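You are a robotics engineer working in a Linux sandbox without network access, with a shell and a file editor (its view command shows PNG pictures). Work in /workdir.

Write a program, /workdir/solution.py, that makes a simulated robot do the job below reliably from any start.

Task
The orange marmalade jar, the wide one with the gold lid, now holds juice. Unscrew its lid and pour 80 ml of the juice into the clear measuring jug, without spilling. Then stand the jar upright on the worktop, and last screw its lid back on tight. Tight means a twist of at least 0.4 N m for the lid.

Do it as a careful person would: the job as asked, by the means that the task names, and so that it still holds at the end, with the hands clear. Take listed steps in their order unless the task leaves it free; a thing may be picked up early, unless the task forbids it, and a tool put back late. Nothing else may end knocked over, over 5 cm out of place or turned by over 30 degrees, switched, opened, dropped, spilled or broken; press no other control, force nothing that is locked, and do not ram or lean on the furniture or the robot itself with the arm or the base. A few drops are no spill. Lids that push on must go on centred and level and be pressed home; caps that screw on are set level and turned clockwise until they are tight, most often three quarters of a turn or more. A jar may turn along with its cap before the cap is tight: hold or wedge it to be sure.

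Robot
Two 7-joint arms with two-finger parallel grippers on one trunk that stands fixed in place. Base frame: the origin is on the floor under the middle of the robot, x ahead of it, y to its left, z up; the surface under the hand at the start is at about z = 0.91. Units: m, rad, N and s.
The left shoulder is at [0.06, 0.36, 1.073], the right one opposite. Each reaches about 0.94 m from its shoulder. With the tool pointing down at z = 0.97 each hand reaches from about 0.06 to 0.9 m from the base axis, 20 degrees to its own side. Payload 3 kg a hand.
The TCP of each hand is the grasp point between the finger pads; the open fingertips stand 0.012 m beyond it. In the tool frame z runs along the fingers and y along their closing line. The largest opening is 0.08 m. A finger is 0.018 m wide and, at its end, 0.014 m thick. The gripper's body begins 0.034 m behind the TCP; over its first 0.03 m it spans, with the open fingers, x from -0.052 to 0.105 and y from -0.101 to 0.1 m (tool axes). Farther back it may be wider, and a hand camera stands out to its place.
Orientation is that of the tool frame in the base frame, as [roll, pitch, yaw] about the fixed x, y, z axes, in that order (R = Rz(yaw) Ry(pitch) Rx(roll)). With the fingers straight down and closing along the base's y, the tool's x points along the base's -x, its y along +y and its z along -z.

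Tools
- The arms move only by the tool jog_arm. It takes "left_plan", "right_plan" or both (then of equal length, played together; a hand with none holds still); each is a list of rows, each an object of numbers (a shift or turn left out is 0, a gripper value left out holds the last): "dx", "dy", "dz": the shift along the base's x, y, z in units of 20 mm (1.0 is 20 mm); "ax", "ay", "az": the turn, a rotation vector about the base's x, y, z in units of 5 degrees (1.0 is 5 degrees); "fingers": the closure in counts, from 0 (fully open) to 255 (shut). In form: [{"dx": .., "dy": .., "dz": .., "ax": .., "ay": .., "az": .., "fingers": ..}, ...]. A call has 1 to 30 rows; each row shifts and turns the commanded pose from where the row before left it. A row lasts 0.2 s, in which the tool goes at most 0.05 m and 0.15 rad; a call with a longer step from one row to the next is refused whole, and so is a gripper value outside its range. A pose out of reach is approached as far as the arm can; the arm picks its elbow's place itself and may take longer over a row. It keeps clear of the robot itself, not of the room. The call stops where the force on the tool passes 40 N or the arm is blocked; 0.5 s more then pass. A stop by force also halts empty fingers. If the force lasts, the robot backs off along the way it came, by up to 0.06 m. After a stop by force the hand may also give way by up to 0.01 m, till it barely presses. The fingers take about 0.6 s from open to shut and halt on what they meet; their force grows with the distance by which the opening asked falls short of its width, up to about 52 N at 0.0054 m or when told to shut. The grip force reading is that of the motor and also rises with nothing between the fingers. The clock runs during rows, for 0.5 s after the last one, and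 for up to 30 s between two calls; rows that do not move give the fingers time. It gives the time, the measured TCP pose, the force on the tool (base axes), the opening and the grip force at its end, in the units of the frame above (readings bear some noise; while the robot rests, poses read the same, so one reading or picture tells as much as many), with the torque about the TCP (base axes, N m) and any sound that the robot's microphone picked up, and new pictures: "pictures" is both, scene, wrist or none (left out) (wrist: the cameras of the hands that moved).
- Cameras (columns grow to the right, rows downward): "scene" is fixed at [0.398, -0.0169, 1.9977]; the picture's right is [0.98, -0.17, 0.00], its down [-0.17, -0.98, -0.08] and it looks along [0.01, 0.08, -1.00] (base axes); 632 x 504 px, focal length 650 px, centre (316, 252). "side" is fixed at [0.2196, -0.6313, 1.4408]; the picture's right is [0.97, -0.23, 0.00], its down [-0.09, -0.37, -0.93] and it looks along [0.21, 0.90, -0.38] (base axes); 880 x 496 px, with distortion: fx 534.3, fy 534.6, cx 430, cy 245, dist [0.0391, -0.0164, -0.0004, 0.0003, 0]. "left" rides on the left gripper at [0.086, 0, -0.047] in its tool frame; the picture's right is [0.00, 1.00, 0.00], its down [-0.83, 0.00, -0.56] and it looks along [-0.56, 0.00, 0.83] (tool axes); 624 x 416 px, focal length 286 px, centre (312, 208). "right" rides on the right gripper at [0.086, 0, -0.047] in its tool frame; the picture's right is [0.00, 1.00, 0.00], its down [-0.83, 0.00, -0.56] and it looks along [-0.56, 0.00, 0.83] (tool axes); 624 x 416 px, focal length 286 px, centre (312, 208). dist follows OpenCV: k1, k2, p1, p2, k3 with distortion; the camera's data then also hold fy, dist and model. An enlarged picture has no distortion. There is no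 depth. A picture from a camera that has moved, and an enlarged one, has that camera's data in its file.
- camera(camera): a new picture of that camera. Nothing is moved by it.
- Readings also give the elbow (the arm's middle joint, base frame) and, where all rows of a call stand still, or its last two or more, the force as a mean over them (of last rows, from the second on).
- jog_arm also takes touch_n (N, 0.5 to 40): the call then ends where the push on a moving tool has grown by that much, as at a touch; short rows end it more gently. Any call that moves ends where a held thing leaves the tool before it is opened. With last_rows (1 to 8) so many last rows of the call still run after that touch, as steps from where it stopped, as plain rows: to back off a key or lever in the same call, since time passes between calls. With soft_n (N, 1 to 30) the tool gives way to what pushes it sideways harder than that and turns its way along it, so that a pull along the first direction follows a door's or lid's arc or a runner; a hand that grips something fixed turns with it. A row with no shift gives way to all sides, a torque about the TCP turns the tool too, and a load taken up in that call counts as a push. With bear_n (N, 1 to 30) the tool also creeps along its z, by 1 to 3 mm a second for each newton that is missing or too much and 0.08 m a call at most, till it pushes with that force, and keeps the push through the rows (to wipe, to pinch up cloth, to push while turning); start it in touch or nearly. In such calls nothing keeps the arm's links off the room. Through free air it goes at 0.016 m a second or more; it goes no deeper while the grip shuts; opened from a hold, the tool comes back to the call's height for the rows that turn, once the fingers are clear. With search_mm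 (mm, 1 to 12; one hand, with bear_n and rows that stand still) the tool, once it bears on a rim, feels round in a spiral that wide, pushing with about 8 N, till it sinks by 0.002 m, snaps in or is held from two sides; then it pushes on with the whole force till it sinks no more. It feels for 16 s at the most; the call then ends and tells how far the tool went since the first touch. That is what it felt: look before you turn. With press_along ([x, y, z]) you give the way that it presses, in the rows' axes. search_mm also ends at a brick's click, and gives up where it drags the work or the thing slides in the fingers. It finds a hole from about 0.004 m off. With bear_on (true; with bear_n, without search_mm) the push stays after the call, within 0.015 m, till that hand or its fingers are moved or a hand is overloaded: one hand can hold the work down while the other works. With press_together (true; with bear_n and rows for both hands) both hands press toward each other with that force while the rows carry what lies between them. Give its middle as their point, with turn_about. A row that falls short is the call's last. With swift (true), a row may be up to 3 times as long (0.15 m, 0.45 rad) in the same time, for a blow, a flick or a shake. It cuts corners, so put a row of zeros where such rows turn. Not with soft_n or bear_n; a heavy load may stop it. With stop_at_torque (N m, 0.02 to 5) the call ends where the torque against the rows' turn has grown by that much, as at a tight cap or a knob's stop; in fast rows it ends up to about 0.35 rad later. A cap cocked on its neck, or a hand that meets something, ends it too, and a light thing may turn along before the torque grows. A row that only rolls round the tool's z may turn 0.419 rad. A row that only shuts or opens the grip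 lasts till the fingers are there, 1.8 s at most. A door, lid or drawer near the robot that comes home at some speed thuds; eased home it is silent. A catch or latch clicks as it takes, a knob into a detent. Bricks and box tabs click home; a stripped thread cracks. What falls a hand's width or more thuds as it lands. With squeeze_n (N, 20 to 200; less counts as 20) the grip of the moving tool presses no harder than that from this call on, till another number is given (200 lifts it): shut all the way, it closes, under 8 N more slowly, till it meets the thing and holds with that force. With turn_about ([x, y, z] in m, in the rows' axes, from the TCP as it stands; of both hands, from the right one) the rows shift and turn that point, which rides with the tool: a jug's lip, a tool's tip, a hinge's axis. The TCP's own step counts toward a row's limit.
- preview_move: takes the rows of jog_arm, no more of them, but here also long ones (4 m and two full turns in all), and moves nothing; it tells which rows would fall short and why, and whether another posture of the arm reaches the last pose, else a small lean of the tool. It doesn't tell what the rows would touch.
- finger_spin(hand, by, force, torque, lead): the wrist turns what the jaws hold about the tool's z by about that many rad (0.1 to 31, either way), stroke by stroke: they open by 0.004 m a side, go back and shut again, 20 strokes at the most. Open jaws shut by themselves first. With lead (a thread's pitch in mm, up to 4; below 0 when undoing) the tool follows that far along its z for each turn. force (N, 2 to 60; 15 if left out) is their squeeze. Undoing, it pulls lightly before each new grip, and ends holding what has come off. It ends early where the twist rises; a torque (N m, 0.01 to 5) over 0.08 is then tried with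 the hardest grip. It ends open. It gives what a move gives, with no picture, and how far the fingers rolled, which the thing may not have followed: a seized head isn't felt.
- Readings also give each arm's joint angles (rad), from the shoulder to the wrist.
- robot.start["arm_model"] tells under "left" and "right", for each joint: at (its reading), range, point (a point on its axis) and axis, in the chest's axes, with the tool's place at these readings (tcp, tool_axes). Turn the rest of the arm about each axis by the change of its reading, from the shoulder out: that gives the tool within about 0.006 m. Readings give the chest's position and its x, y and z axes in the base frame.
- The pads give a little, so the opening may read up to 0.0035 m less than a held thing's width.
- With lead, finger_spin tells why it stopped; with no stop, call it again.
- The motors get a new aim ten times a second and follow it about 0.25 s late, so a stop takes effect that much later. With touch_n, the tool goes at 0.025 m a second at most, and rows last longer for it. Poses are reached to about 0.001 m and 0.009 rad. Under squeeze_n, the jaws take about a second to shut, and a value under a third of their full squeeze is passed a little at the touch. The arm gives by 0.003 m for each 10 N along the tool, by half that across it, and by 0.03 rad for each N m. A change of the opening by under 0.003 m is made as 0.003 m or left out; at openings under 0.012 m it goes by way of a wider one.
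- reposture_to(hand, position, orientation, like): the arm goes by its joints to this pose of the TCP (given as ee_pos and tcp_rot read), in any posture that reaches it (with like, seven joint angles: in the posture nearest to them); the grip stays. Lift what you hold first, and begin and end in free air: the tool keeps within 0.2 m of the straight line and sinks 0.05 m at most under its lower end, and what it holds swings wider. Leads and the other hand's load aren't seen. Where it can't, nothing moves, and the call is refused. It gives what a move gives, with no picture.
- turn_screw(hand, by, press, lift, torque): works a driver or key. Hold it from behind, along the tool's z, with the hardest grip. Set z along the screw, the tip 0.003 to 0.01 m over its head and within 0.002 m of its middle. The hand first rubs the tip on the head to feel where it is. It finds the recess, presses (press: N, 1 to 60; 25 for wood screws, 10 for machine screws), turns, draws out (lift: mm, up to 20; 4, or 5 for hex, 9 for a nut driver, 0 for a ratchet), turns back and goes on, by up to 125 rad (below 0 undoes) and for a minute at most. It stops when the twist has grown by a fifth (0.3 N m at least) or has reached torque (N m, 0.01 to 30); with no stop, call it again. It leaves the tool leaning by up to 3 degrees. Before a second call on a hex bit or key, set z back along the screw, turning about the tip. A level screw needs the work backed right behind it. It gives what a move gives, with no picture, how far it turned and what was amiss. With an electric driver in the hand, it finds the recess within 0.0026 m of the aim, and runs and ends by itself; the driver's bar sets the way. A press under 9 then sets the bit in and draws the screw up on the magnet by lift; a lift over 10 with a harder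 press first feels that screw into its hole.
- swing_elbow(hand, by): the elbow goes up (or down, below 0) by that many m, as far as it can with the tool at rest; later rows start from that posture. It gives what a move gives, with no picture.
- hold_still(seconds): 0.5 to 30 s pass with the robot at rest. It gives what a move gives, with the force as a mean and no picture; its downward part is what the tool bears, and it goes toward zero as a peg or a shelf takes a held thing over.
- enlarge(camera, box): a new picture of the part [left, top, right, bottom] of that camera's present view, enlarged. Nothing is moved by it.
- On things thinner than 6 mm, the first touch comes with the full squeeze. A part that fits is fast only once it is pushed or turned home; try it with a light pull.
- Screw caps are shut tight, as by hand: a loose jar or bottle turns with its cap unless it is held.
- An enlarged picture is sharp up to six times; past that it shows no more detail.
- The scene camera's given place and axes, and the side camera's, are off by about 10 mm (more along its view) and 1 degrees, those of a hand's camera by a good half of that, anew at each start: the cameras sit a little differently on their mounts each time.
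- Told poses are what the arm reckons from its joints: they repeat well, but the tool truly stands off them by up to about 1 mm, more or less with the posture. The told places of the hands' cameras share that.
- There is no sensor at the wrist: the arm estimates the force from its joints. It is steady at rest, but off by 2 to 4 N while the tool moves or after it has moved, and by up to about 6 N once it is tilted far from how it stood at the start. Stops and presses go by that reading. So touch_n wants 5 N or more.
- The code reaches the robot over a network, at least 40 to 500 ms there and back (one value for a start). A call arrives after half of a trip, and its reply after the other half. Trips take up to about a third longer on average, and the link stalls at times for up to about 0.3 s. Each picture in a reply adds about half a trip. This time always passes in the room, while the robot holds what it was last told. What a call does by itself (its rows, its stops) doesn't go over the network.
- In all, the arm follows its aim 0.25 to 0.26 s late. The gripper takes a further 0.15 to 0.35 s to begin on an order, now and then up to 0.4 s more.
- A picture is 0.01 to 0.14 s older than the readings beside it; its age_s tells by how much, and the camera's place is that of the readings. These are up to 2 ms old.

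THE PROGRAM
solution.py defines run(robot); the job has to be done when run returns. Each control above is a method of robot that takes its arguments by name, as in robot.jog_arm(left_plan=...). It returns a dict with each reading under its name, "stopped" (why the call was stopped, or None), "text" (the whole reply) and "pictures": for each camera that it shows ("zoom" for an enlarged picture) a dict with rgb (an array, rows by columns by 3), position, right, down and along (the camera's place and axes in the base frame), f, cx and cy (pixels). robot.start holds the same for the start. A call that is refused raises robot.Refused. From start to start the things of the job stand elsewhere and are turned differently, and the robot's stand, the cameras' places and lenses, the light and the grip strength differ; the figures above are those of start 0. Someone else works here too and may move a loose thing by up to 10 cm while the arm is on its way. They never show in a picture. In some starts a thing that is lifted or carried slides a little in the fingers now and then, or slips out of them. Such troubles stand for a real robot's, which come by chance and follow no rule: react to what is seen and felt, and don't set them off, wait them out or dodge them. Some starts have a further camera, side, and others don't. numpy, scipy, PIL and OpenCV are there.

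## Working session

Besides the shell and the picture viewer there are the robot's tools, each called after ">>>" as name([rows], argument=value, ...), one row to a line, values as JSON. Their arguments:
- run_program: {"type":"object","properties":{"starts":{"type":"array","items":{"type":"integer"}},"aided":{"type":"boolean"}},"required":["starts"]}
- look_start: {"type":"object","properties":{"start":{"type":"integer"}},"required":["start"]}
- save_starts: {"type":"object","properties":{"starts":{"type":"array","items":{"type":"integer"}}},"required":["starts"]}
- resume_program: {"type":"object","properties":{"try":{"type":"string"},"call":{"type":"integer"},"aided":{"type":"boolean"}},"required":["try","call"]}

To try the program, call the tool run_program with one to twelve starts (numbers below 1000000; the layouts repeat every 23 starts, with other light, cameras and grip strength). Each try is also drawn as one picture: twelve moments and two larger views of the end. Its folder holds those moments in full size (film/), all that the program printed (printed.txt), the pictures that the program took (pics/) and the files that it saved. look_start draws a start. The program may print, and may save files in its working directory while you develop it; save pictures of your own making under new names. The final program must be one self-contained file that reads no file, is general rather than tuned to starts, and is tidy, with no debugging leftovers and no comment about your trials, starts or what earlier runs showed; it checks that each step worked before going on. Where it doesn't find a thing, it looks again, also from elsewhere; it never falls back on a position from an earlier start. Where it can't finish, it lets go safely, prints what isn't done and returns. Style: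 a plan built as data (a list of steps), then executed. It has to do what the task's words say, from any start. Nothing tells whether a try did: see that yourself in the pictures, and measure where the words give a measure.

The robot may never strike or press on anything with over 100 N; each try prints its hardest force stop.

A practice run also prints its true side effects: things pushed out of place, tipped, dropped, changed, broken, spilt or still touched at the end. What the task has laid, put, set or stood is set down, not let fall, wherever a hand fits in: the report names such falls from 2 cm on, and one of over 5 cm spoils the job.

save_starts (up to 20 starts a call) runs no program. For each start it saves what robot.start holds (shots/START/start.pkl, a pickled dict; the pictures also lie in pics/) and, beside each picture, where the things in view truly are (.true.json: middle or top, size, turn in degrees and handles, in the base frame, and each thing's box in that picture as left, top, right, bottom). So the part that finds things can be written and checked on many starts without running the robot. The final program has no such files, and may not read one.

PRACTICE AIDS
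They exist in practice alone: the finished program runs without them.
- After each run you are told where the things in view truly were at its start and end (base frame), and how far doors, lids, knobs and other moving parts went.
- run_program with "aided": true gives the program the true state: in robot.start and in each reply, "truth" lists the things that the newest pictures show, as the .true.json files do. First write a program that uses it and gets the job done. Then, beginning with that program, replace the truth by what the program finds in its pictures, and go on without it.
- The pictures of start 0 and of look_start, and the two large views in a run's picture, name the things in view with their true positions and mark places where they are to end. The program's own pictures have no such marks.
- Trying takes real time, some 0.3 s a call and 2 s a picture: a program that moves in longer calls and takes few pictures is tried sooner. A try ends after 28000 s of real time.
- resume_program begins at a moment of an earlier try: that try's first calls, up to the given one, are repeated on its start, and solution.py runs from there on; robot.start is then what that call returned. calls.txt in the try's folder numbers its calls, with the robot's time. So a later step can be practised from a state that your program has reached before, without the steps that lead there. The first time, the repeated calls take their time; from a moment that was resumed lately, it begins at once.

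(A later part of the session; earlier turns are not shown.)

View /tmp/m.png

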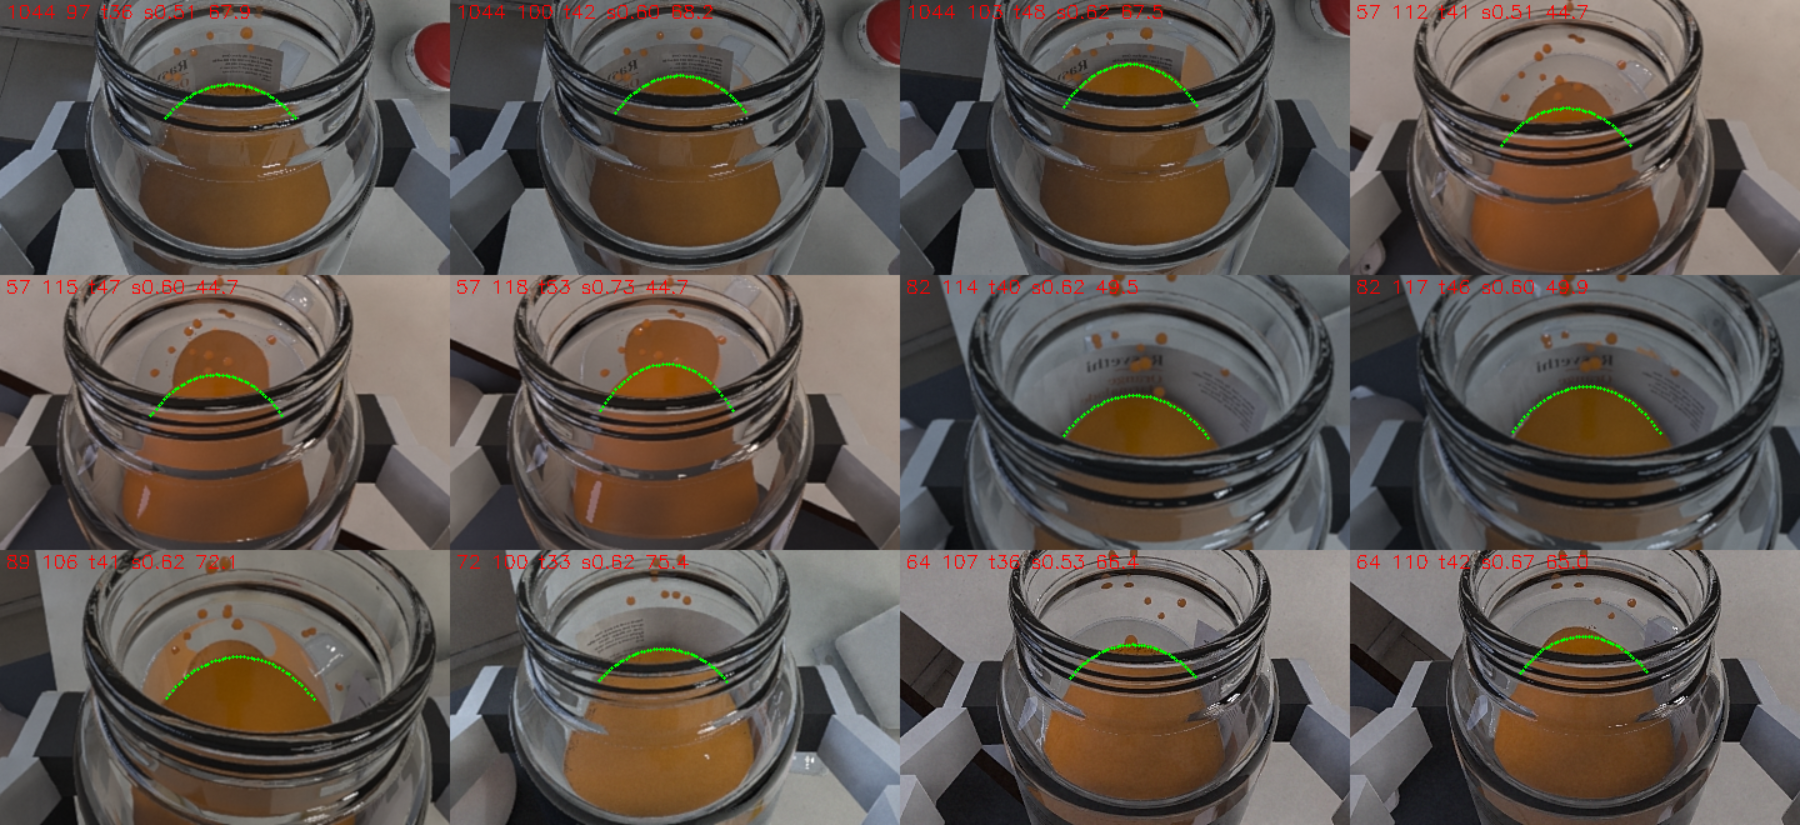

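```bash
cd /workdir; wc -l src/*.py; grep -n "def measure_juice" -A70 src/b_vision.py
```

```text
  100 src/a_head.py
  324 src/b_vision.py
  212 src/c_plan.py
  150 src/d_arm.py
  494 src/e_job.py
   41 src/f_run.py
 1321 total
267:def measure_juice(view, top, axes):
268-    """The ml in the held jar, from the juice's edge as seen through the mouth; or None.
269-
270-    The search favours the deepest yellow, as the jug's juice may show through the glass, paler.
271-    """
272-    _, green, blue = view.balanced()
273-    yellow = (green - blue) / (green + blue + 0.1)
274-    drops = np.arange(0.015, 0.08, 0.0005) * axes[2, 2] - JUICE_RADIUS * axes[2, 0]
275-    scores = edge_scores(yellow.clip(0) ** 2, (juice_outline(view, top, axes, drop) for drop in drops), 3.0)
276-    (drop,), share = fit_edges(yellow, lambda fit: juice_outline(view, top, axes, fit[0]), [drops[scores.argmax()]],
277-                               np.array([0.005]), (4, 3), 0.03)
278-    DBG[:] = drop, share
279-    return juice_below(drop, math.acos(min(axes[2, 2], 1.0))) if share > 0.6 else None
280-
281-
282-def ring_scores(chart, radius):
283-    """For each cell, how clearly a lone circular edge of that radius runs round it."""
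284-    dx, dy = np.gradient(chart)
285-    power = dx * dx + dy * dy
286-    if np.isnan(power).all():
287-        return np.zeros_like(chart)
288-    scale = np.sqrt(cv2.dilate(np.nan_to_num(power), np.ones((9, 9))) + 20 * np.nanmedian(power) + 1e-9)
289-    dx, dy = np.nan_to_num(dx) / scale, np.nan_to_num(dy) / scale
290-    total = 0
291-    for way in heading(np.arange(64) * math.pi / 32)[:, :2].astype(np.float32):
292-        edge = (abs(dx * way[0] + dy * way[1]) - 2.5 * abs(dy * way[0] - dx * way[1])).clip(0, 0.5)
293-        on, beside = ([np.roll(edge, np.round((radius / CELL + off) * way).astype(int), (0, 1)) for off in pair]
294-                      for pair in ((-0.5, 0.5), (-4, 4)))
295-        total += np.maximum(*on) - 0.5 * sum(beside)
296-    return cv2.dilate(total / 32, np.ones((3, 3)))
297-
298-
299-def jug_scores(view, hidden=None):
300-    """For each cell, how clearly the view shows the jug's faint rim and foot round it.
301-
302-    Black things, such as loops of cord, are left out, and so is the hull of the hidden points.
303-    """
304-    skipped = cv2.dilate((blurred(view.balanced()[:2].max(axis=0), 0.7) < 0.45).astype(np.uint8), np.ones((5, 5)))
305-    if hidden is not None:
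306-        cv2.fillConvexPoly(skipped, cv2.convexHull(view.project(hidden).clip(-2000, 2000).astype(np.int32)), 1)
307-    scores = 0
308-    for height, radius, weight in ((JUG_HEIGHT - 0.001, JUG_RIM, 1.0), (0.002, JUG_FOOT, 0.5)):
309-        grey = blurred(view.grey, max(0.8, 0.4 * CELL * view.f / (view.place[2] - WORKTOP - height)))
310-        grey[skipped > 0] = np.nan
311-        scores += weight * ring_scores(view.chart(grey, height), radius)
312-    return scores
313-
314-
315-def bare_cells(view):
316-    """The cells where the view shows the bare worktop: its largest smooth, pale stretch."""
317-    red, green, blue = (np.log(blurred(part, 1.2) + 0.05) for part in view.balanced())
318-    rough = np.hypot(*np.gradient(green))
319-    smooth = (rough < max(0.012, 3.5 * np.median(rough))) & (abs(red - blue) < 0.2) & (green > -0.7)
320-    smooth = ndimage.binary_opening(smooth, iterations=3)
321-    labels = ndimage.label(view.chart(smooth.astype(np.float32), 0.0) > 0.5)[0]
322-    largest = labels == np.bincount(labels[labels > 0], minlength=2).argmax()
323-    return ndimage.binary_closing(largest, iterations=3)
324-
```

```bash
cd /workdir; cat src/e_job.py
```

```text
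# ---------------------------------------------------------------- the job

SURVEYS = [([0.29, 0.27], [0.29, -0.09]), ([0.37, 0.37], [0.37, 0.0]),   # places of the left and right camera
           ([0.42, 0.12], [0.40, -0.26]), ([0.25, 0.33], [0.48, -0.08])]
SURVEY_HEIGHT, SURVEY_LEAN = 0.51, math.radians(14)
LID_CARRY, LID_HOVER = 0.19, 0.019
CAMERA_WEIGHT = 0.75                      # of the camera's word on the held lid's place, against the arm's
LID_OVER_RIM = 0.0052                     # the shut lid's top, as the holder's camera sees both
RISE_PER_STROKE, LOOSE_RISE = 0.0011, 0.0035
GIVE = 0.0003                             # how far an arm yields along its tool, per N
AJAR = 20                                 # finger counts that just clear the lid
HELD_PLAY = (0.012, 0, 0.014, 0.2)        # how far the jar may slide in the fingers
CARRY_TILT, SIGHT_TILT = math.radians(15), math.radians(50)
FIRM_NM, AMPLE_NM = 1.4 * TIGHT_NM, 2 * TIGHT_NM


def seen(thing, name):
    if thing is None:
        raise Trouble(f'{name} is not to be seen where it was')
    return thing


class Job:
    """The steps, and what is known so far."""

    def __init__(self, robot):
        readings = dict(robot.start)
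        self.holder, self.opener = Arm(robot, readings, 'left', 0.0705), Arm(robot, readings, 'right', 0.0595)
        self.holder.other, self.opener.other = self.opener, self.holder
        self.room = self.jar = self.lid = None        # the lid has a spot only while it lies on the worktop
        self.yaw = self.pour_yaw = None               # of the holder
        self.posture = self.first_posture = None      # the holder's over the jar, and before it went there
        self.seat = None                              # of the jar in the holder
        self.gauge_tilt = self.full_ml = self.left_ml = None
        self.extra_tilt = math.radians(3)             # what it takes to pour, beyond bringing the juice to the lip

    poured_ml = property(lambda self: self.full_ml - self.left_ml if self.full_ml else 0.0)
    lifted = property(lambda self: self.holder.height > HOLD_HEIGHT + 0.03)
    jar_tilt = property(lambda self: self.seat[3] + self.holder.dip)

    # ------------------------------------------------------------ finding and holding the jar

    def calibrate(self):
        self.holder.calibrate()
        self.opener.calibrate()

    def survey(self):
        """Find the jar, the jug and the free worktop, looking from more places till they are clear."""
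        tool = down_tool(0.0, SURVEY_LEAN)
        bare, lids, rings = False, [], []
        for places in SURVEYS:
            moves = list(zip((self.holder, self.opener), above(places, SURVEY_HEIGHT) - tool @ CAMERA_AT))
            for arm, tcp in sorted(moves, key=lambda move: -abs(move[1][1] - move[0].other.tcp[1])):
                arm.go(tcp, tool)
            for view in (self.holder.look(), self.opener.look()):
                bare |= bare_cells(view)
                lids.append(find_lid(view, SHUT_HEIGHT))
                rings.append(jug_scores(view))
            if len(lids) < 4 or not any(lids):
                continue
            self.jar = max(filter(None, lids), key=lambda lid: lid[1])[0]
            jug = clear_best(np.sort(rings, axis=0)[-2:].mean(axis=0) * ~near(self.jar, JAR_RADIUS + JUG_FOOT))
            debug('survey', self.jar, jug, *DBG)
            if jug is not None:
                self.room = Room(bare, self.jar, jug)
                return
        raise Trouble('the jug was not found' if any(lids) else 'the jar was not found')

    def best_station(self, spots, yaws, cost):
        """The best spot and holder's yaw for working on the jar, with the lid in reach if it is off; or None."""
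        for spot, yaw, over, at in rank_stations(self.room, self.holder.chain, self.opener.chain, spots, yaws, cost):
            if self.lid is None or length(spot - self.lid) > 0.09 and self.way_to_lid(spot, at):
                return spot, yaw, over
        return None

    def way_to_lid(self, jar, holder_joints):
        """How the lid hand gets at the loose lid (see plan_lid_place) with the jar held at a spot; or None."""
        return plan_lid_place(self.room, self.opener.chain, self.opener.joints, self.lid[None], [0], jar,
                              self.holder.chain.balls(holder_joints[None]))

    def choose_station(self):
        """The spot, near the jar's, where both hands can best work on it, with the holder's yaw and posture."""
        spots = spots_round(np.array([0.42, -0.06]), 0.3, 0.03)
        spots = np.vstack([self.jar, spots[(self.room.footing(spots) > JAR_RADIUS + 0.02) & (spots[:, 0] < 0.56)]])
        way = length(spots - self.jar)
        cost = way + 0.2 * (way > 0) + 0.3 * ~self.room.clear_way(self.jar, spots, JAR_RADIUS)
        skews = np.radians([43, 50, 57, 64, 72, 82, 95])
        station = self.best_station(np.repeat(spots, len(skews), 0),
                                    np.add.outer(self.holder.chain.bearing(spots), skews).ravel(),
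                                    np.add.outer(cost, 0.1 * abs(skews - skews[3])).ravel())
        if station is None:
            raise Trouble('there is no room to work on the jar')
        debug('station', station[0], np.degrees(station[1]))
        return station

    def take_lid(self, spot, height, tool, lifts=(0.14, 0.04)):
        """Home in on the lid from above and grip it. Returns its spot."""
        for lift in lifts:
            self.opener.go(above(spot, height + lift), tool)
            spot = seen(find_lid(self.opener.look(), height, near(spot, 0.03)), 'the lid')[0]
        self.opener.go(above(spot, height + 0.025), tool)
        self.opener.go(above(spot, height + LID_GRIP), tool, touch_n=10)
        self.opener.grip()
        return spot

    def make_room(self):
        """Carry the shut jar by its lid to where both hands can work on it, if it does not stand there."""
        arm = self.opener
        station, self.yaw, self.posture = self.choose_station()
        if length(station - self.jar) < 1e-6:
            return
        lift = 0.02 if self.room.clear_way(self.jar, station[None], JAR_RADIUS)[0] else JUG_HEIGHT + 0.02
        stops = above(np.linspace(self.jar, station, 5), SHUT_HEIGHT + LID_GRIP)
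        yaws = arm.chain.bearing(self.jar) + np.radians(np.arange(-80, 81, 10))
        poses = [(np.tile(stop, (len(yaws), 1)), down_tool(yaws)) for stop in stops]
        ease = self.room.ease(arm.chain, np.tile(arm.joints, (len(yaws), 1)), poses)[1]
        yaw = yaws[(ease.clip(None, 1.5) - 0.1 * abs(yaws - yaws.mean() + 0.4)).argmax()]
        self.holder.go(*HOLDER_REST)
        self.take_lid(self.jar, SHUT_HEIGHT, down_tool(yaw))
        arm.go(arm.tcp + lift * UP, pace=0.5)
        arm.go(stops[-1] + lift * UP, pace=0.6)
        arm.set_down(SHUT_HEIGHT + LID_GRIP)
        arm.open()
        arm.rise(SHUT_HEIGHT + 0.05)
        self.jar = seen(find_lid(arm.look(), SHUT_HEIGHT, near(station, 0.02)), 'the jar')[0]
        arm.rise(0.3)

    def spot_jar(self, within):
        """Where the holder's camera sees the standing jar, shut or open, near its known spot; or None."""
        view = self.holder.look()
        if not self.lifted:
            top = locate_lid(view, above(self.jar, SHUT_HEIGHT))
            if top is not None:
                return top[:2]
        elif found := find_lid(view, SHUT_HEIGHT, near(self.jar, within)):
            return found[0]
        guess = np.r_[(above(self.jar, RIM_HEIGHT) - view.tcp) @ view.tool @ LEVEL, -self.holder.dip]
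        seat = find_seat(view, guess, (within, within, 0, 0))
        debug('open jar', guess, *DBG)
        return None if seat is None else jar_pose(view.tcp, view.tool, seat)[0][:2]

    def close_in(self):
        """From above and behind the jar, bring the holder round it, looking at it on the way, and grip."""
        arm = self.holder
        for up in (0.06, 0.0):
            arm.go(*holding(self.jar, self.yaw, ENTRY_BACK, up), touch_n=12)
            self.jar = seen(self.spot_jar(0.015), 'the jar')
        arm.go(*holding(self.jar, self.yaw, 0.04))
        arm.go(*holding(self.jar, self.yaw), pace=0.4, touch_n=10)
        arm.grip()
        self.seat = standing_seat(WORK_DEPTH)

    def hold_jar(self):
        """Take the shut jar from the side."""
        self.opener.go(*OPENER_REST)
        self.first_posture = self.holder.joints
        self.holder.swing(self.posture)
        self.jar = seen(self.spot_jar(0.015), 'the jar')
        self.close_in()

    def keep_hold(self):
        """Keep track of the jar's spot; find the jar and take it again if it has left the holder."""
        arm = self.holder
        if arm.holds:
            if not self.lifted:
                self.jar = jar_pose(arm.tcp, arm.tool, self.seat)[0][:2]
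            return
        arm.open()
        arm.rise(HOLD_HEIGHT + CARRY_UP)
        for back, up in ((0, 0.12), (0, CARRY_UP), (0.03, 0.14)):
            arm.go(*holding(self.jar, self.yaw, ENTRY_BACK + back, up))
            spot = self.spot_jar(0.05)
            if spot is not None:
                self.jar = spot
                return self.close_in()
        raise Trouble('the jar does not stand where it was')

    # ------------------------------------------------------------ opening

    def lid_on_jar(self):
        """Where the holder's camera sees the top of the lid on the standing jar; or None."""
        return locate_lid(self.holder.look(), above(self.jar, SHUT_HEIGHT + LOOSE_RISE / 2))

    def find_loose_lid(self):
        """Find the lid on the worktop."""
        arm = self.opener
        views = [(above(self.jar + shift, 0.4), down_tool(math.radians(yaw)))
                 for shift, yaw in (([0.05, -0.2], 110), ([0.15, -0.08], 170), ([0.0, -0.12], 45))]
        for pose in [OPENER_REST] + views:
            arm.go(*pose)
            view = arm.look()
            found = find_lid(view, LID_HEIGHT, self.room.in_plain_view(view.place))
            debug('loose lid', *DBG)
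            if found:
                self.lid = found[0]
                return arm.go(*OPENER_REST)
        raise Trouble('the lid was not found')

    def unscrew(self, top):
        """Turn the lid, seen with its top there, stroke by stroke till it follows a light pull, and lift it."""
        arm = self.opener
        risen = np.clip(top[2] - WORKTOP - SHUT_HEIGHT - 0.0015, 0, LOOSE_RISE)
        shut = above(self.take_lid(self.jar, SHUT_HEIGHT + risen, stroke_tool(self.yaw, 0)), SHUT_HEIGHT + LID_GRIP)
        for _ in range(8):
            before = arm.height
            arm.jog([{'dz': 0.075}] * 4)
            debug('pull', arm.height - before, arm.force, self.holder.height)
            if arm.height - before + GIVE * arm.force[2] > 0.002 or not arm.holds:
                arm.go(arm.tcp + 0.015 * UP, touch_n=8)
                return arm.rise(LID_CARRY)
            arm.jog([{'dz': -0.3}])
            arm.open(AJAR)
            arm.go(shut + risen * UP, stroke_tool(self.yaw, 0))
            arm.grip()
            rise = RISE_PER_STROKE * (risen < LOOSE_RISE)
            arm.pass_through([(shut + (risen + share * rise) * UP, stroke_tool(self.yaw, share))
                              for share in eased(18)])
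            risen += rise
        raise Trouble('the lid does not come off')

    def open_jar(self):
        """Unscrew the lid and lay it on the worktop."""
        arm = self.opener
        self.keep_hold()
        if (top := self.lid_on_jar()) is not None:
            self.unscrew(top)
            spots = spots_round(self.jar - [0, 0.2], 0.21, 0.03)
            spots = spots[(self.room.footing(spots) > 0.06) & (length(spots - self.jar) > 0.13)]
            place = plan_lid_place(self.room, arm.chain, arm.joints, spots, length(spots - self.jar), self.jar,
                                   self.holder.balls())
            if place is None:
                raise Trouble('there is no room for the lid')
            arm.go(above(place[0], LID_CARRY), down_tool(place[1]), pace=0.7)
            arm.set_down(LID_HEIGHT + LID_GRIP)
        self.clear_opener()
        if find_seat(self.holder.look(), self.seat, HELD_PLAY) is None:
            self.holder.open()
            raise Trouble('the jar does not sit right in the hand')

    # ------------------------------------------------------------ pouring

    def check_seat(self):
        """See how the jar sits in the hand now. Returns the view, the middle of the rim and the jar's axes."""
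        view = self.holder.look()
        self.seat = seen(find_seat(view, self.seat, HELD_PLAY), 'the rim')
        debug('seat', 1000 * self.seat)
        return view, *jar_pose(view.tcp, view.tool, self.seat)

    def regrip(self, depth):
        """Let the jar stand free, and take it again that far short of its axis."""
        arm = self.holder
        arm.open()
        arm.wait(0.5)
        self.jar = seen(self.spot_jar(0.015), 'the jar')
        arm.go(*holding(self.jar, self.yaw, depth - WORK_DEPTH), touch_n=10)
        arm.grip()
        self.seat = standing_seat(depth)

    def seat_jar(self, depth):
        """Take the open jar again till it is seen to sit as it should."""
        for _ in range(3):
            self.regrip(depth)
            self.check_seat()
            if abs(self.seat[0] - depth) < 0.003:
                return
        raise Trouble('the jar does not sit right in the hand')

    def lift_jar(self):
        """Lift the open jar, with a deep grip, over the height of the jug."""
        self.keep_hold()
        if not self.lifted:
            self.seat_jar(POUR_DEPTH)
        self.holder.rise(HOLD_HEIGHT + CARRY_UP)

    def tip(self, degrees_per_s, *aim):
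        """Bring the jar smoothly to a tilt, with its lip so far back from the jug's axis and so much higher."""
        tilt = self.jar_tilt
        off = self.holder.tcp - pouring(self.room.jug, self.pour_yaw, self.seat, tilt)[0]
        start = np.array([tilt, -off @ heading(self.pour_yaw), off[2]])
        change = aim - start
        seconds = max(math.degrees(abs(change[0])) / degrees_per_s, length(change[1:]) / 0.05, 0.5)
        self.holder.pass_through([pouring(self.room.jug, self.pour_yaw, self.seat, *(start + share * change))
                                  for share in eased(math.ceil(5 * seconds))])

    def dry_tilt(self):
        """A tilt at which the juice is still well short of the lip."""
        return tilt_that_keeps(self.left_ml) - math.radians(8)

    def gauge(self, tilt, back):
        """Measure the juice that is left in the jar, at that tilt or, if its edge is hidden there, a steeper one."""
        for more in np.radians([0, 6, 12]):
            self.tip(15, tilt + more, back, 0.04)
            self.holder.wait(1.5)
            ml = measure_juice(*self.check_seat())
            debug('gauge', ml, *DBG)
            if ml is not None:
                self.left_ml = ml
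                return
        raise Trouble('the juice is not to be seen')

    def sight_jug(self, view):
        """For each cell near the jug's known spot, how clearly the holder's view shows the jug there."""
        top, axes = jar_pose(view.tcp, view.tool, self.seat)
        fingers = view.tcp + np.array([(0, y, z) for y in (-0.07, 0.07) for z in (0.012, -0.03)]) @ view.tool.T
        hidden = np.vstack([top + ring(RIM_RADIUS + 0.003) @ axes.T, fingers])
        return jug_scores(view, hidden) * near(self.room.jug, 0.13)

    def confirm_jug(self, view, least):
        """The jug's spot, if the view shows it with at least that score where it was, and not elsewhere; or None."""
        scores = self.sight_jug(view)
        spot, score = best_cell(scores * near(self.room.jug, 0.012))
        debug('jug', spot, score, scores.max())
        return spot if score > max(least, 0.75 * scores.max()) else None

    def come_to_jug(self):
        """Carry the jar to the jug's near side, following the jug if it stands elsewhere now."""
        arm = self.holder
        for _ in range(3):
            self.pour_yaw = plan_pour(self.room, arm.chain, arm.joints, self.seat, self.opener.balls())
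            arm.go(*pouring(self.room.jug, self.pour_yaw, self.seat, CARRY_TILT, SIGHT_BACK, 0.04), pace=0.4)
            if self.gauge_tilt is None:
                self.gauge(CARRY_TILT, SIGHT_BACK)
                self.gauge_tilt = tilt_for_gauging(self.left_ml)
            else:
                self.check_seat()
            tilt = min(SIGHT_TILT, self.dry_tilt())
            self.tip(15, tilt, SIGHT_BACK, 0.04)
            if (spot := self.confirm_jug(arm.look(), 0.3)) is not None:
                self.room.jug = spot
                return
            scores = 0
            for back, up in ((0.08, 0.14), (0.14, 0.1), (0.02, 0.1)):
                self.tip(15, tilt, back, up)
                scores += self.sight_jug(arm.look())
            self.tip(15, CARRY_TILT, SIGHT_BACK, 0.04)
            self.room.jug = seen(clear_best(scores), 'the jug')
            debug('jug moved to', self.room.jug, *DBG)
        raise Trouble('the jug does not stay in one place')

    def pour_to(self, tilt):
        """Tip the jar slowly to a tilt, let it run till it stops, and come back.

        Returns how far the hand dipped, or None if the jar had slid in the fingers and nothing was poured.
        """
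        self.tip(15, self.dry_tilt(), 0.0, 0.0)
        view, dip = self.holder.look(), None
        if rim_is_at(view, self.seat):
            if self.confirm_jug(view, 0.15) is None:
                raise Trouble('the jug is not under the jar')
            self.tip(4, tilt - math.radians(1), 0.0, 0.0)
            self.tip(1, tilt, 0.0, 0.0)
            self.holder.wait(4)
            dip = self.holder.dip
            debug('aimed', np.degrees(tilt), np.degrees(self.jar_tilt))
        self.tip(15, SIGHT_TILT, 0.0, 0.0)
        return dip

    def pour(self):
        """Pour most of the juice, measure what is left, and pour what is missing."""
        self.lift_jar()
        self.come_to_jug()
        dip = None
        for _ in range(12):
            pitch = self.seat[3]
            self.gauge(self.gauge_tilt, -GAUGE_AHEAD)
            self.full_ml = self.full_ml or self.left_ml
            debug('POURED', self.poured_ml, 'full', self.full_ml, 'extra', np.degrees(self.extra_tilt))
            missing = WANTED_ML - self.poured_ml
            if missing < 2.5:
                return
            if self.full_ml < WANTED_ML + 5:
                raise Trouble('there is too little juice in the jar')
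            steady = dip is not None and abs(self.seat[3] - pitch) < 0.015
            if steady:
                self.extra_tilt = dip + self.seat[3] - tilt_that_keeps(self.left_ml)
            portion = missing - 1 if steady and missing < 40 else 0.65 * missing
            dip = self.pour_to(tilt_that_keeps(self.left_ml - max(portion, 3)) + self.extra_tilt)
        raise Trouble('the juice does not run')

    def tip_back(self):
        """Bring the jar back to the tilt at which it is carried."""
        if self.holder.holds and self.lifted and self.jar_tilt > CARRY_TILT + 0.1:
            self.tip(15, CARRY_TILT, 0.0, 0.04)

    def put_jar_down(self):
        """Carry the jar over its spot, set it upright however it has slid in the fingers, and lower it by feel."""
        arm = self.holder
        self.tip_back()
        arm.go(*holding(self.jar, self.yaw, POUR_DEPTH - WORK_DEPTH, CARRY_UP + 0.03), pace=0.4)
        if (seat := find_seat(arm.look(), self.seat, HELD_PLAY)) is not None:
            self.seat = seat
        tool = level_tool(self.yaw, max(-self.seat[3], 0))
        arm.go(above(self.jar, RIM_HEIGHT + CARRY_UP) - jar_pose(0, tool, self.seat)[0], tool)
        arm.set_down(arm.height - CARRY_UP)
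        debug('stood', arm.tcp, arm.force)

    def stand_jar(self):
        """Stand the jar on the worktop, where the lid can be fetched and put on, and hold it there."""
        self.keep_hold()
        if not self.lifted and self.lid_on_jar() is not None:
            return self.regrip(WORK_DEPTH)
        self.tip_back()
        self.find_loose_lid()
        if self.best_station(self.jar[None], np.array([self.yaw]), 0) is None:
            self.lift_jar()
            self.jar, self.yaw, _ = self.choose_station()
        if self.lifted:
            self.put_jar_down()
        self.seat_jar(WORK_DEPTH)

    # ------------------------------------------------------------ shutting

    def shut_jar(self):
        """Set the lid on the jar and screw it tight."""
        arm, tool = self.opener, stroke_tool(self.yaw, 1)
        if self.lid is None:
            self.unscrew(seen(self.lid_on_jar(), 'the lid'))
        else:
            way = self.way_to_lid(self.jar, self.holder.joints)
            if way is None:
                raise Trouble('the lid is out of reach')
            self.take_lid(self.lid, LID_HEIGHT, down_tool(way[1]))
            arm.rise(LID_CARRY)
        self.lid = None
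        top = jar_pose(self.holder.tcp, self.holder.tool, self.seat)[0] + LID_OVER_RIM * UP
        hover = top + LID_HOVER * UP
        arm.go(above(top, LID_CARRY), tool, pace=0.7)
        arm.go(above(top, SHUT_HEIGHT + LID_GRIP + LID_HOVER), pace=0.5, touch_n=8)
        off = seen(locate_lid(self.holder.look(), hover), 'the lid') - hover
        debug('lid off by', 1000 * off, DBG[1])
        arm.go(arm.tcp - CAMERA_WEIGHT * off)
        arm.set_down(arm.height - LID_HOVER + LOOSE_RISE)
        arm.open()
        arm.rise(SHUT_HEIGHT + 0.04)
        self.tighten(self.take_lid(self.jar, SHUT_HEIGHT + LOOSE_RISE, tool, (0.04,)))
        off = seen(self.lid_on_jar(), 'the lid') - top
        debug('shut off by', 1000 * off, DBG[1])
        if off[2] > 0.002:
            raise Trouble('the lid is not screwed home')

    def tighten(self, axis):
        """Turn the lid clockwise in steps, small ones once it bites, till both hands feel the twist; then let go."""
        arm, biting, firm = self.opener, False, 0
        for stroke in range(1, 11):
            slack = arm.twist - self.holder.twist
            while (left := turn_between(stroke_tool(self.yaw, 0), arm.tool)[2]) > math.radians(2):
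                if biting:
                    arm.jog([{'az': -0.2}] * 3)
                else:
                    rows = [{'az': -min(math.degrees(left), 15) / 20}] * 4
                    biting = bool(arm.jog(rows, bear_n=5, stop_at_torque=FIRM_NM))
                twist = (arm.twist - self.holder.twist - slack) / 2
                debug('turned', arm.tcp, np.degrees(left), twist, arm.twist, self.holder.twist, biting)
                biting = biting or twist > 0.5 * FIRM_NM
                firm += twist > FIRM_NM
                if twist > AMPLE_NM or firm == 6:
                    return arm.open()
            arm.open(AJAR)
            arm.go(above(axis, SHUT_HEIGHT + LID_GRIP + max(LOOSE_RISE - stroke * RISE_PER_STROKE, 0)),
                   stroke_tool(self.yaw, 1))
            arm.grip()
        raise Trouble('the lid does not get tight')

    # ------------------------------------------------------------ letting go

    def clear_opener(self):
        """Let the lid hand set down what it holds, and take it away."""
        arm = self.opener
        if arm.holds:
            arm.sink(LID_HEIGHT)
        arm.open()
        arm.rise(0.25)
        arm.go(*OPENER_REST)

    def clear_hands(self):
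        """Let go of everything, setting it down first, and take both hands away."""
        arm = self.holder
        self.clear_opener()
        if self.first_posture is None:
            return
        if arm.holds and self.lifted:
            self.put_jar_down()
        arm.open()
        if arm.height < HOLD_HEIGHT + 0.07:
            arm.go(*holding(self.jar, self.yaw, ENTRY_BACK, arm.height - HOLD_HEIGHT), pace=0.5)
        arm.rise(HOLD_HEIGHT + CARRY_UP)

    def start_over(self):
        """Let go, and bring the holder back to where it can look over the worktop."""
        self.clear_hands()
        if self.first_posture is not None:
            self.holder.swing(self.first_posture)
            self.first_posture = None
```

```bash
cd /workdir; cat src/a_head.py; grep -n "def tilt_for_gauging" -B25 -A15 src/c_plan.py; cat src/f_run.py; cat dev/t66.py
```

```text
"""Unscrew the marmalade jar, pour 80 ml into the measuring jug, stand the jar down and shut it.

The left hand holds the jar from the side and pours; the right hand works the lid from above.
Everything is found with the hand cameras, whose mounts are first measured from the finger pads.
"""
import math
import warnings

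import cv2
import numpy as np
from scipy import ndimage
from scipy.optimize import least_squares
from scipy.spatial.transform import Rotation

warnings.filterwarnings('ignore', 'Gimbal lock')

WANTED_ML = 80.0
TIGHT_NM = 0.4

# Sizes of the things, in m. Heights count from the worktop.
WORKTOP = 0.91
JAR_RADIUS, JAR_HEIGHT, SHUT_HEIGHT = 0.036, 0.103, 0.106
LID_HEIGHT = 0.014
LID_RINGS = ((0.0295, -0.003), (0.0303, -0.0138), (0.027, -0.0002))   # radius, and height from the lid's top
RIM_RADIUS, RIM_BEAD = 0.0262, 0.001     # the jar's rim is a ring of glass with a round section
RIM_HEIGHT = JAR_HEIGHT - RIM_BEAD
BAND_RADIUS, BAND_DEPTH = 0.029, 0.0197  # where the glass bends out to the shoulder, under the rim
BORE = ((0.0, 0.013, 0.026, 0.097, 0.099), (0.0252, 0.0252, 0.035, 0.035, 0.033))   # depth under the rim, radius
JUICE_RADIUS = 0.033                     # the juice's edge shows a little inside the wall
JUG_RIM, JUG_FOOT, JUG_HEIGHT, JUG_WITH_HANDLE = 0.059, 0.045, 0.145, 0.103
CLUTTER_HEIGHT = 0.125

UP = np.array([0.0, 0.0, 1.0])
LEVEL = np.array([[0.0, 0.0, 1.0], [0.0, -1.0, 0.0], [1.0, 0.0, 0.0]])   # tool axes, fingers ahead, camera on top


class Trouble(Exception):
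    """A step did not work."""


# ---------------------------------------------------------------- geometry

def turned(vector):
    return Rotation.from_rotvec(vector).as_matrix()


def turn_between(first, second):
    """The rotation vector, in base axes, that takes the first axes to the second."""
    return Rotation.from_matrix(second @ np.swapaxes(first, -1, -2)).as_rotvec()


def level_tool(yaw, pitch=0.0):
    """Tool axes with the fingers along yaw, dipped by pitch, and the camera on top."""
    yaw, pitch = (np.asarray(a, float)[..., None] for a in (yaw, pitch))
    return turned(yaw * UP) @ turned(pitch * [0, 1, 0]) @ LEVEL


def down_tool(yaw, lean=0.0):
    """Tool axes with the fingers down and the camera looking towards yaw."""
    return level_tool(np.add(yaw, math.pi), math.pi / 2 - lean)


def heading(yaw):
    return np.stack([np.cos(yaw), np.sin(yaw), np.zeros_like(yaw)], -1)


def above(spot, height):
    """The point at a height over a spot (x, y) of the worktop."""
    spot = np.asarray(spot, float)[..., :2]
    return np.concatenate([spot, np.full_like(spot[..., :1], WORKTOP + height)], -1)


def ring(radius, height=0.0, count=72):
    return radius * heading(np.arange(count) * 2 * math.pi / count) + height * UP


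def length(vectors):
    return np.linalg.norm(vectors, axis=-1)


def juice_below(drop, tilt):
    """The ml in a jar at that tilt whose surface lies by drop lower than the middle of the rim."""
    step = BORE[0][-1] / 1000
    depth = (np.arange(1000) + 0.5) * step
    radius = np.interp(depth, *BORE)
    chord = np.clip((drop - depth * math.cos(tilt)) / (radius * max(math.sin(tilt), 1e-6)), -1, 1)
    return 1e6 * step * np.sum(radius ** 2 * (np.arccos(chord) - chord * np.sqrt(1 - chord ** 2)))


def tilt_that_keeps(ml):
    """The tilt at which so much juice stays in the jar, level with its lip."""
    tilts = np.radians(np.arange(100.0, 10.0, -1.0))
    return float(np.interp(ml, [juice_below(RIM_RADIUS * math.sin(tilt), tilt) for tilt in tilts], tilts))


def tilt_for_gauging(ml):
    """The tilt that brings so much juice well into view on the jar's far wall, yet not up to its shoulder."""
    radius = max(BORE[1])
    level = BORE[0][-1] - 1e-6 * ml / (math.pi * radius ** 2)
    return math.atan(np.clip((level - 0.035) / radius, 0.1, 0.9))


# What is to be done, how, what to do when that fails, and how many steps to go back then.
PLAN = [
    ("measure the cameras' mounts", Job.calibrate, Job.start_over, 0),
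    ('find the jar and the jug', Job.survey, Job.start_over, 0),
    ('make room round the jar', Job.make_room, Job.start_over, 1),
    ('hold the jar', Job.hold_jar, Job.start_over, 2),
    ('unscrew the lid', Job.open_jar, Job.clear_opener, 0),
    ('pour 80 ml into the jug', Job.pour, Job.tip_back, 0),
    ('stand the jar upright', Job.stand_jar, Job.tip_back, 0),
    ('screw the lid on tight', Job.shut_jar, Job.clear_opener, 1),
    ('take the hands away', Job.clear_hands, Job.clear_opener, 0),
]
TRIES = 6


def run(robot):
    job, index, failures = Job(robot), 0, [0] * len(PLAN)
    try:
        while index < len(PLAN):
            aim, act, undo, back = PLAN[index]
            debug('==', aim, job.holder.readings['t'])
            try:
                act(job)
                index += 1
            except (Trouble, robot.Refused) as trouble:
                print(f'Could not {aim}: {trouble}.')
                failures[index] += 1
                if failures[index] == TRIES:
                    raise
                undo(job)
                index -= back
    except (Trouble, robot.Refused) as trouble:
        print(f'Giving up: {trouble}. Not done:', '; '.join(step[0] for step in PLAN[index:]))
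        try:
            job.clear_hands()
        except (Trouble, robot.Refused) as trouble:
            print(f'The hands stay where they are: {trouble}.')
    else:
        print(f'Done: {job.poured_ml:.0f} ml poured, and the jar is shut.')
from common import *
import re
cases=[('038_start1044',(97,100,103)),('039_start57',(112,115,118)),('042_start82',(114,117)),('043_start89',(106,)),('042_start72',(100,)),('041_start64',(107,110))]
ims=[]
for run,idx in cases:
    V=views(run); L=open(f'/workdir/runs/{run}/log.txt').read()
    for i in idx:
        v=V[i]; seat=np.array(re.search(r'\[%d\] seat \[(.*?)\]'%i,L).group(1).split(),float)/1000
        top,axes=jar_pose(v.tcp,v.tool,seat); ml=measure_juice(v,top,axes); drop,share=DBG
        px=juice_outline(v,top,axes,drop)[0]; im=v.rgb.astype(np.uint8).copy()
        for q in px: cv2.circle(im,(int(round(q[0])),int(round(q[1]))),1,(0,255,0),-1)
        im=im[196:,132:492].copy(); t=math.degrees(math.acos(axes[2,2])); txt='%s %d t%.0f s%.2f %.1f'%(run[9:],i,t,share,juice_below(drop,math.radians(t))); print(txt,np.isfinite(sample(v.grey,px[None])).mean().round(2))
        cv2.putText(im,txt,(4,14),0,.5,(255,0,0),1); ims.append(im)
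cv2.imwrite('/tmp/m.png',cv2.resize(np.vstack([np.hstack(ims[k:k+4]) for k in(0,4,8)])[:,:,::-1],None,fx=1.25,fy=1.25))
```

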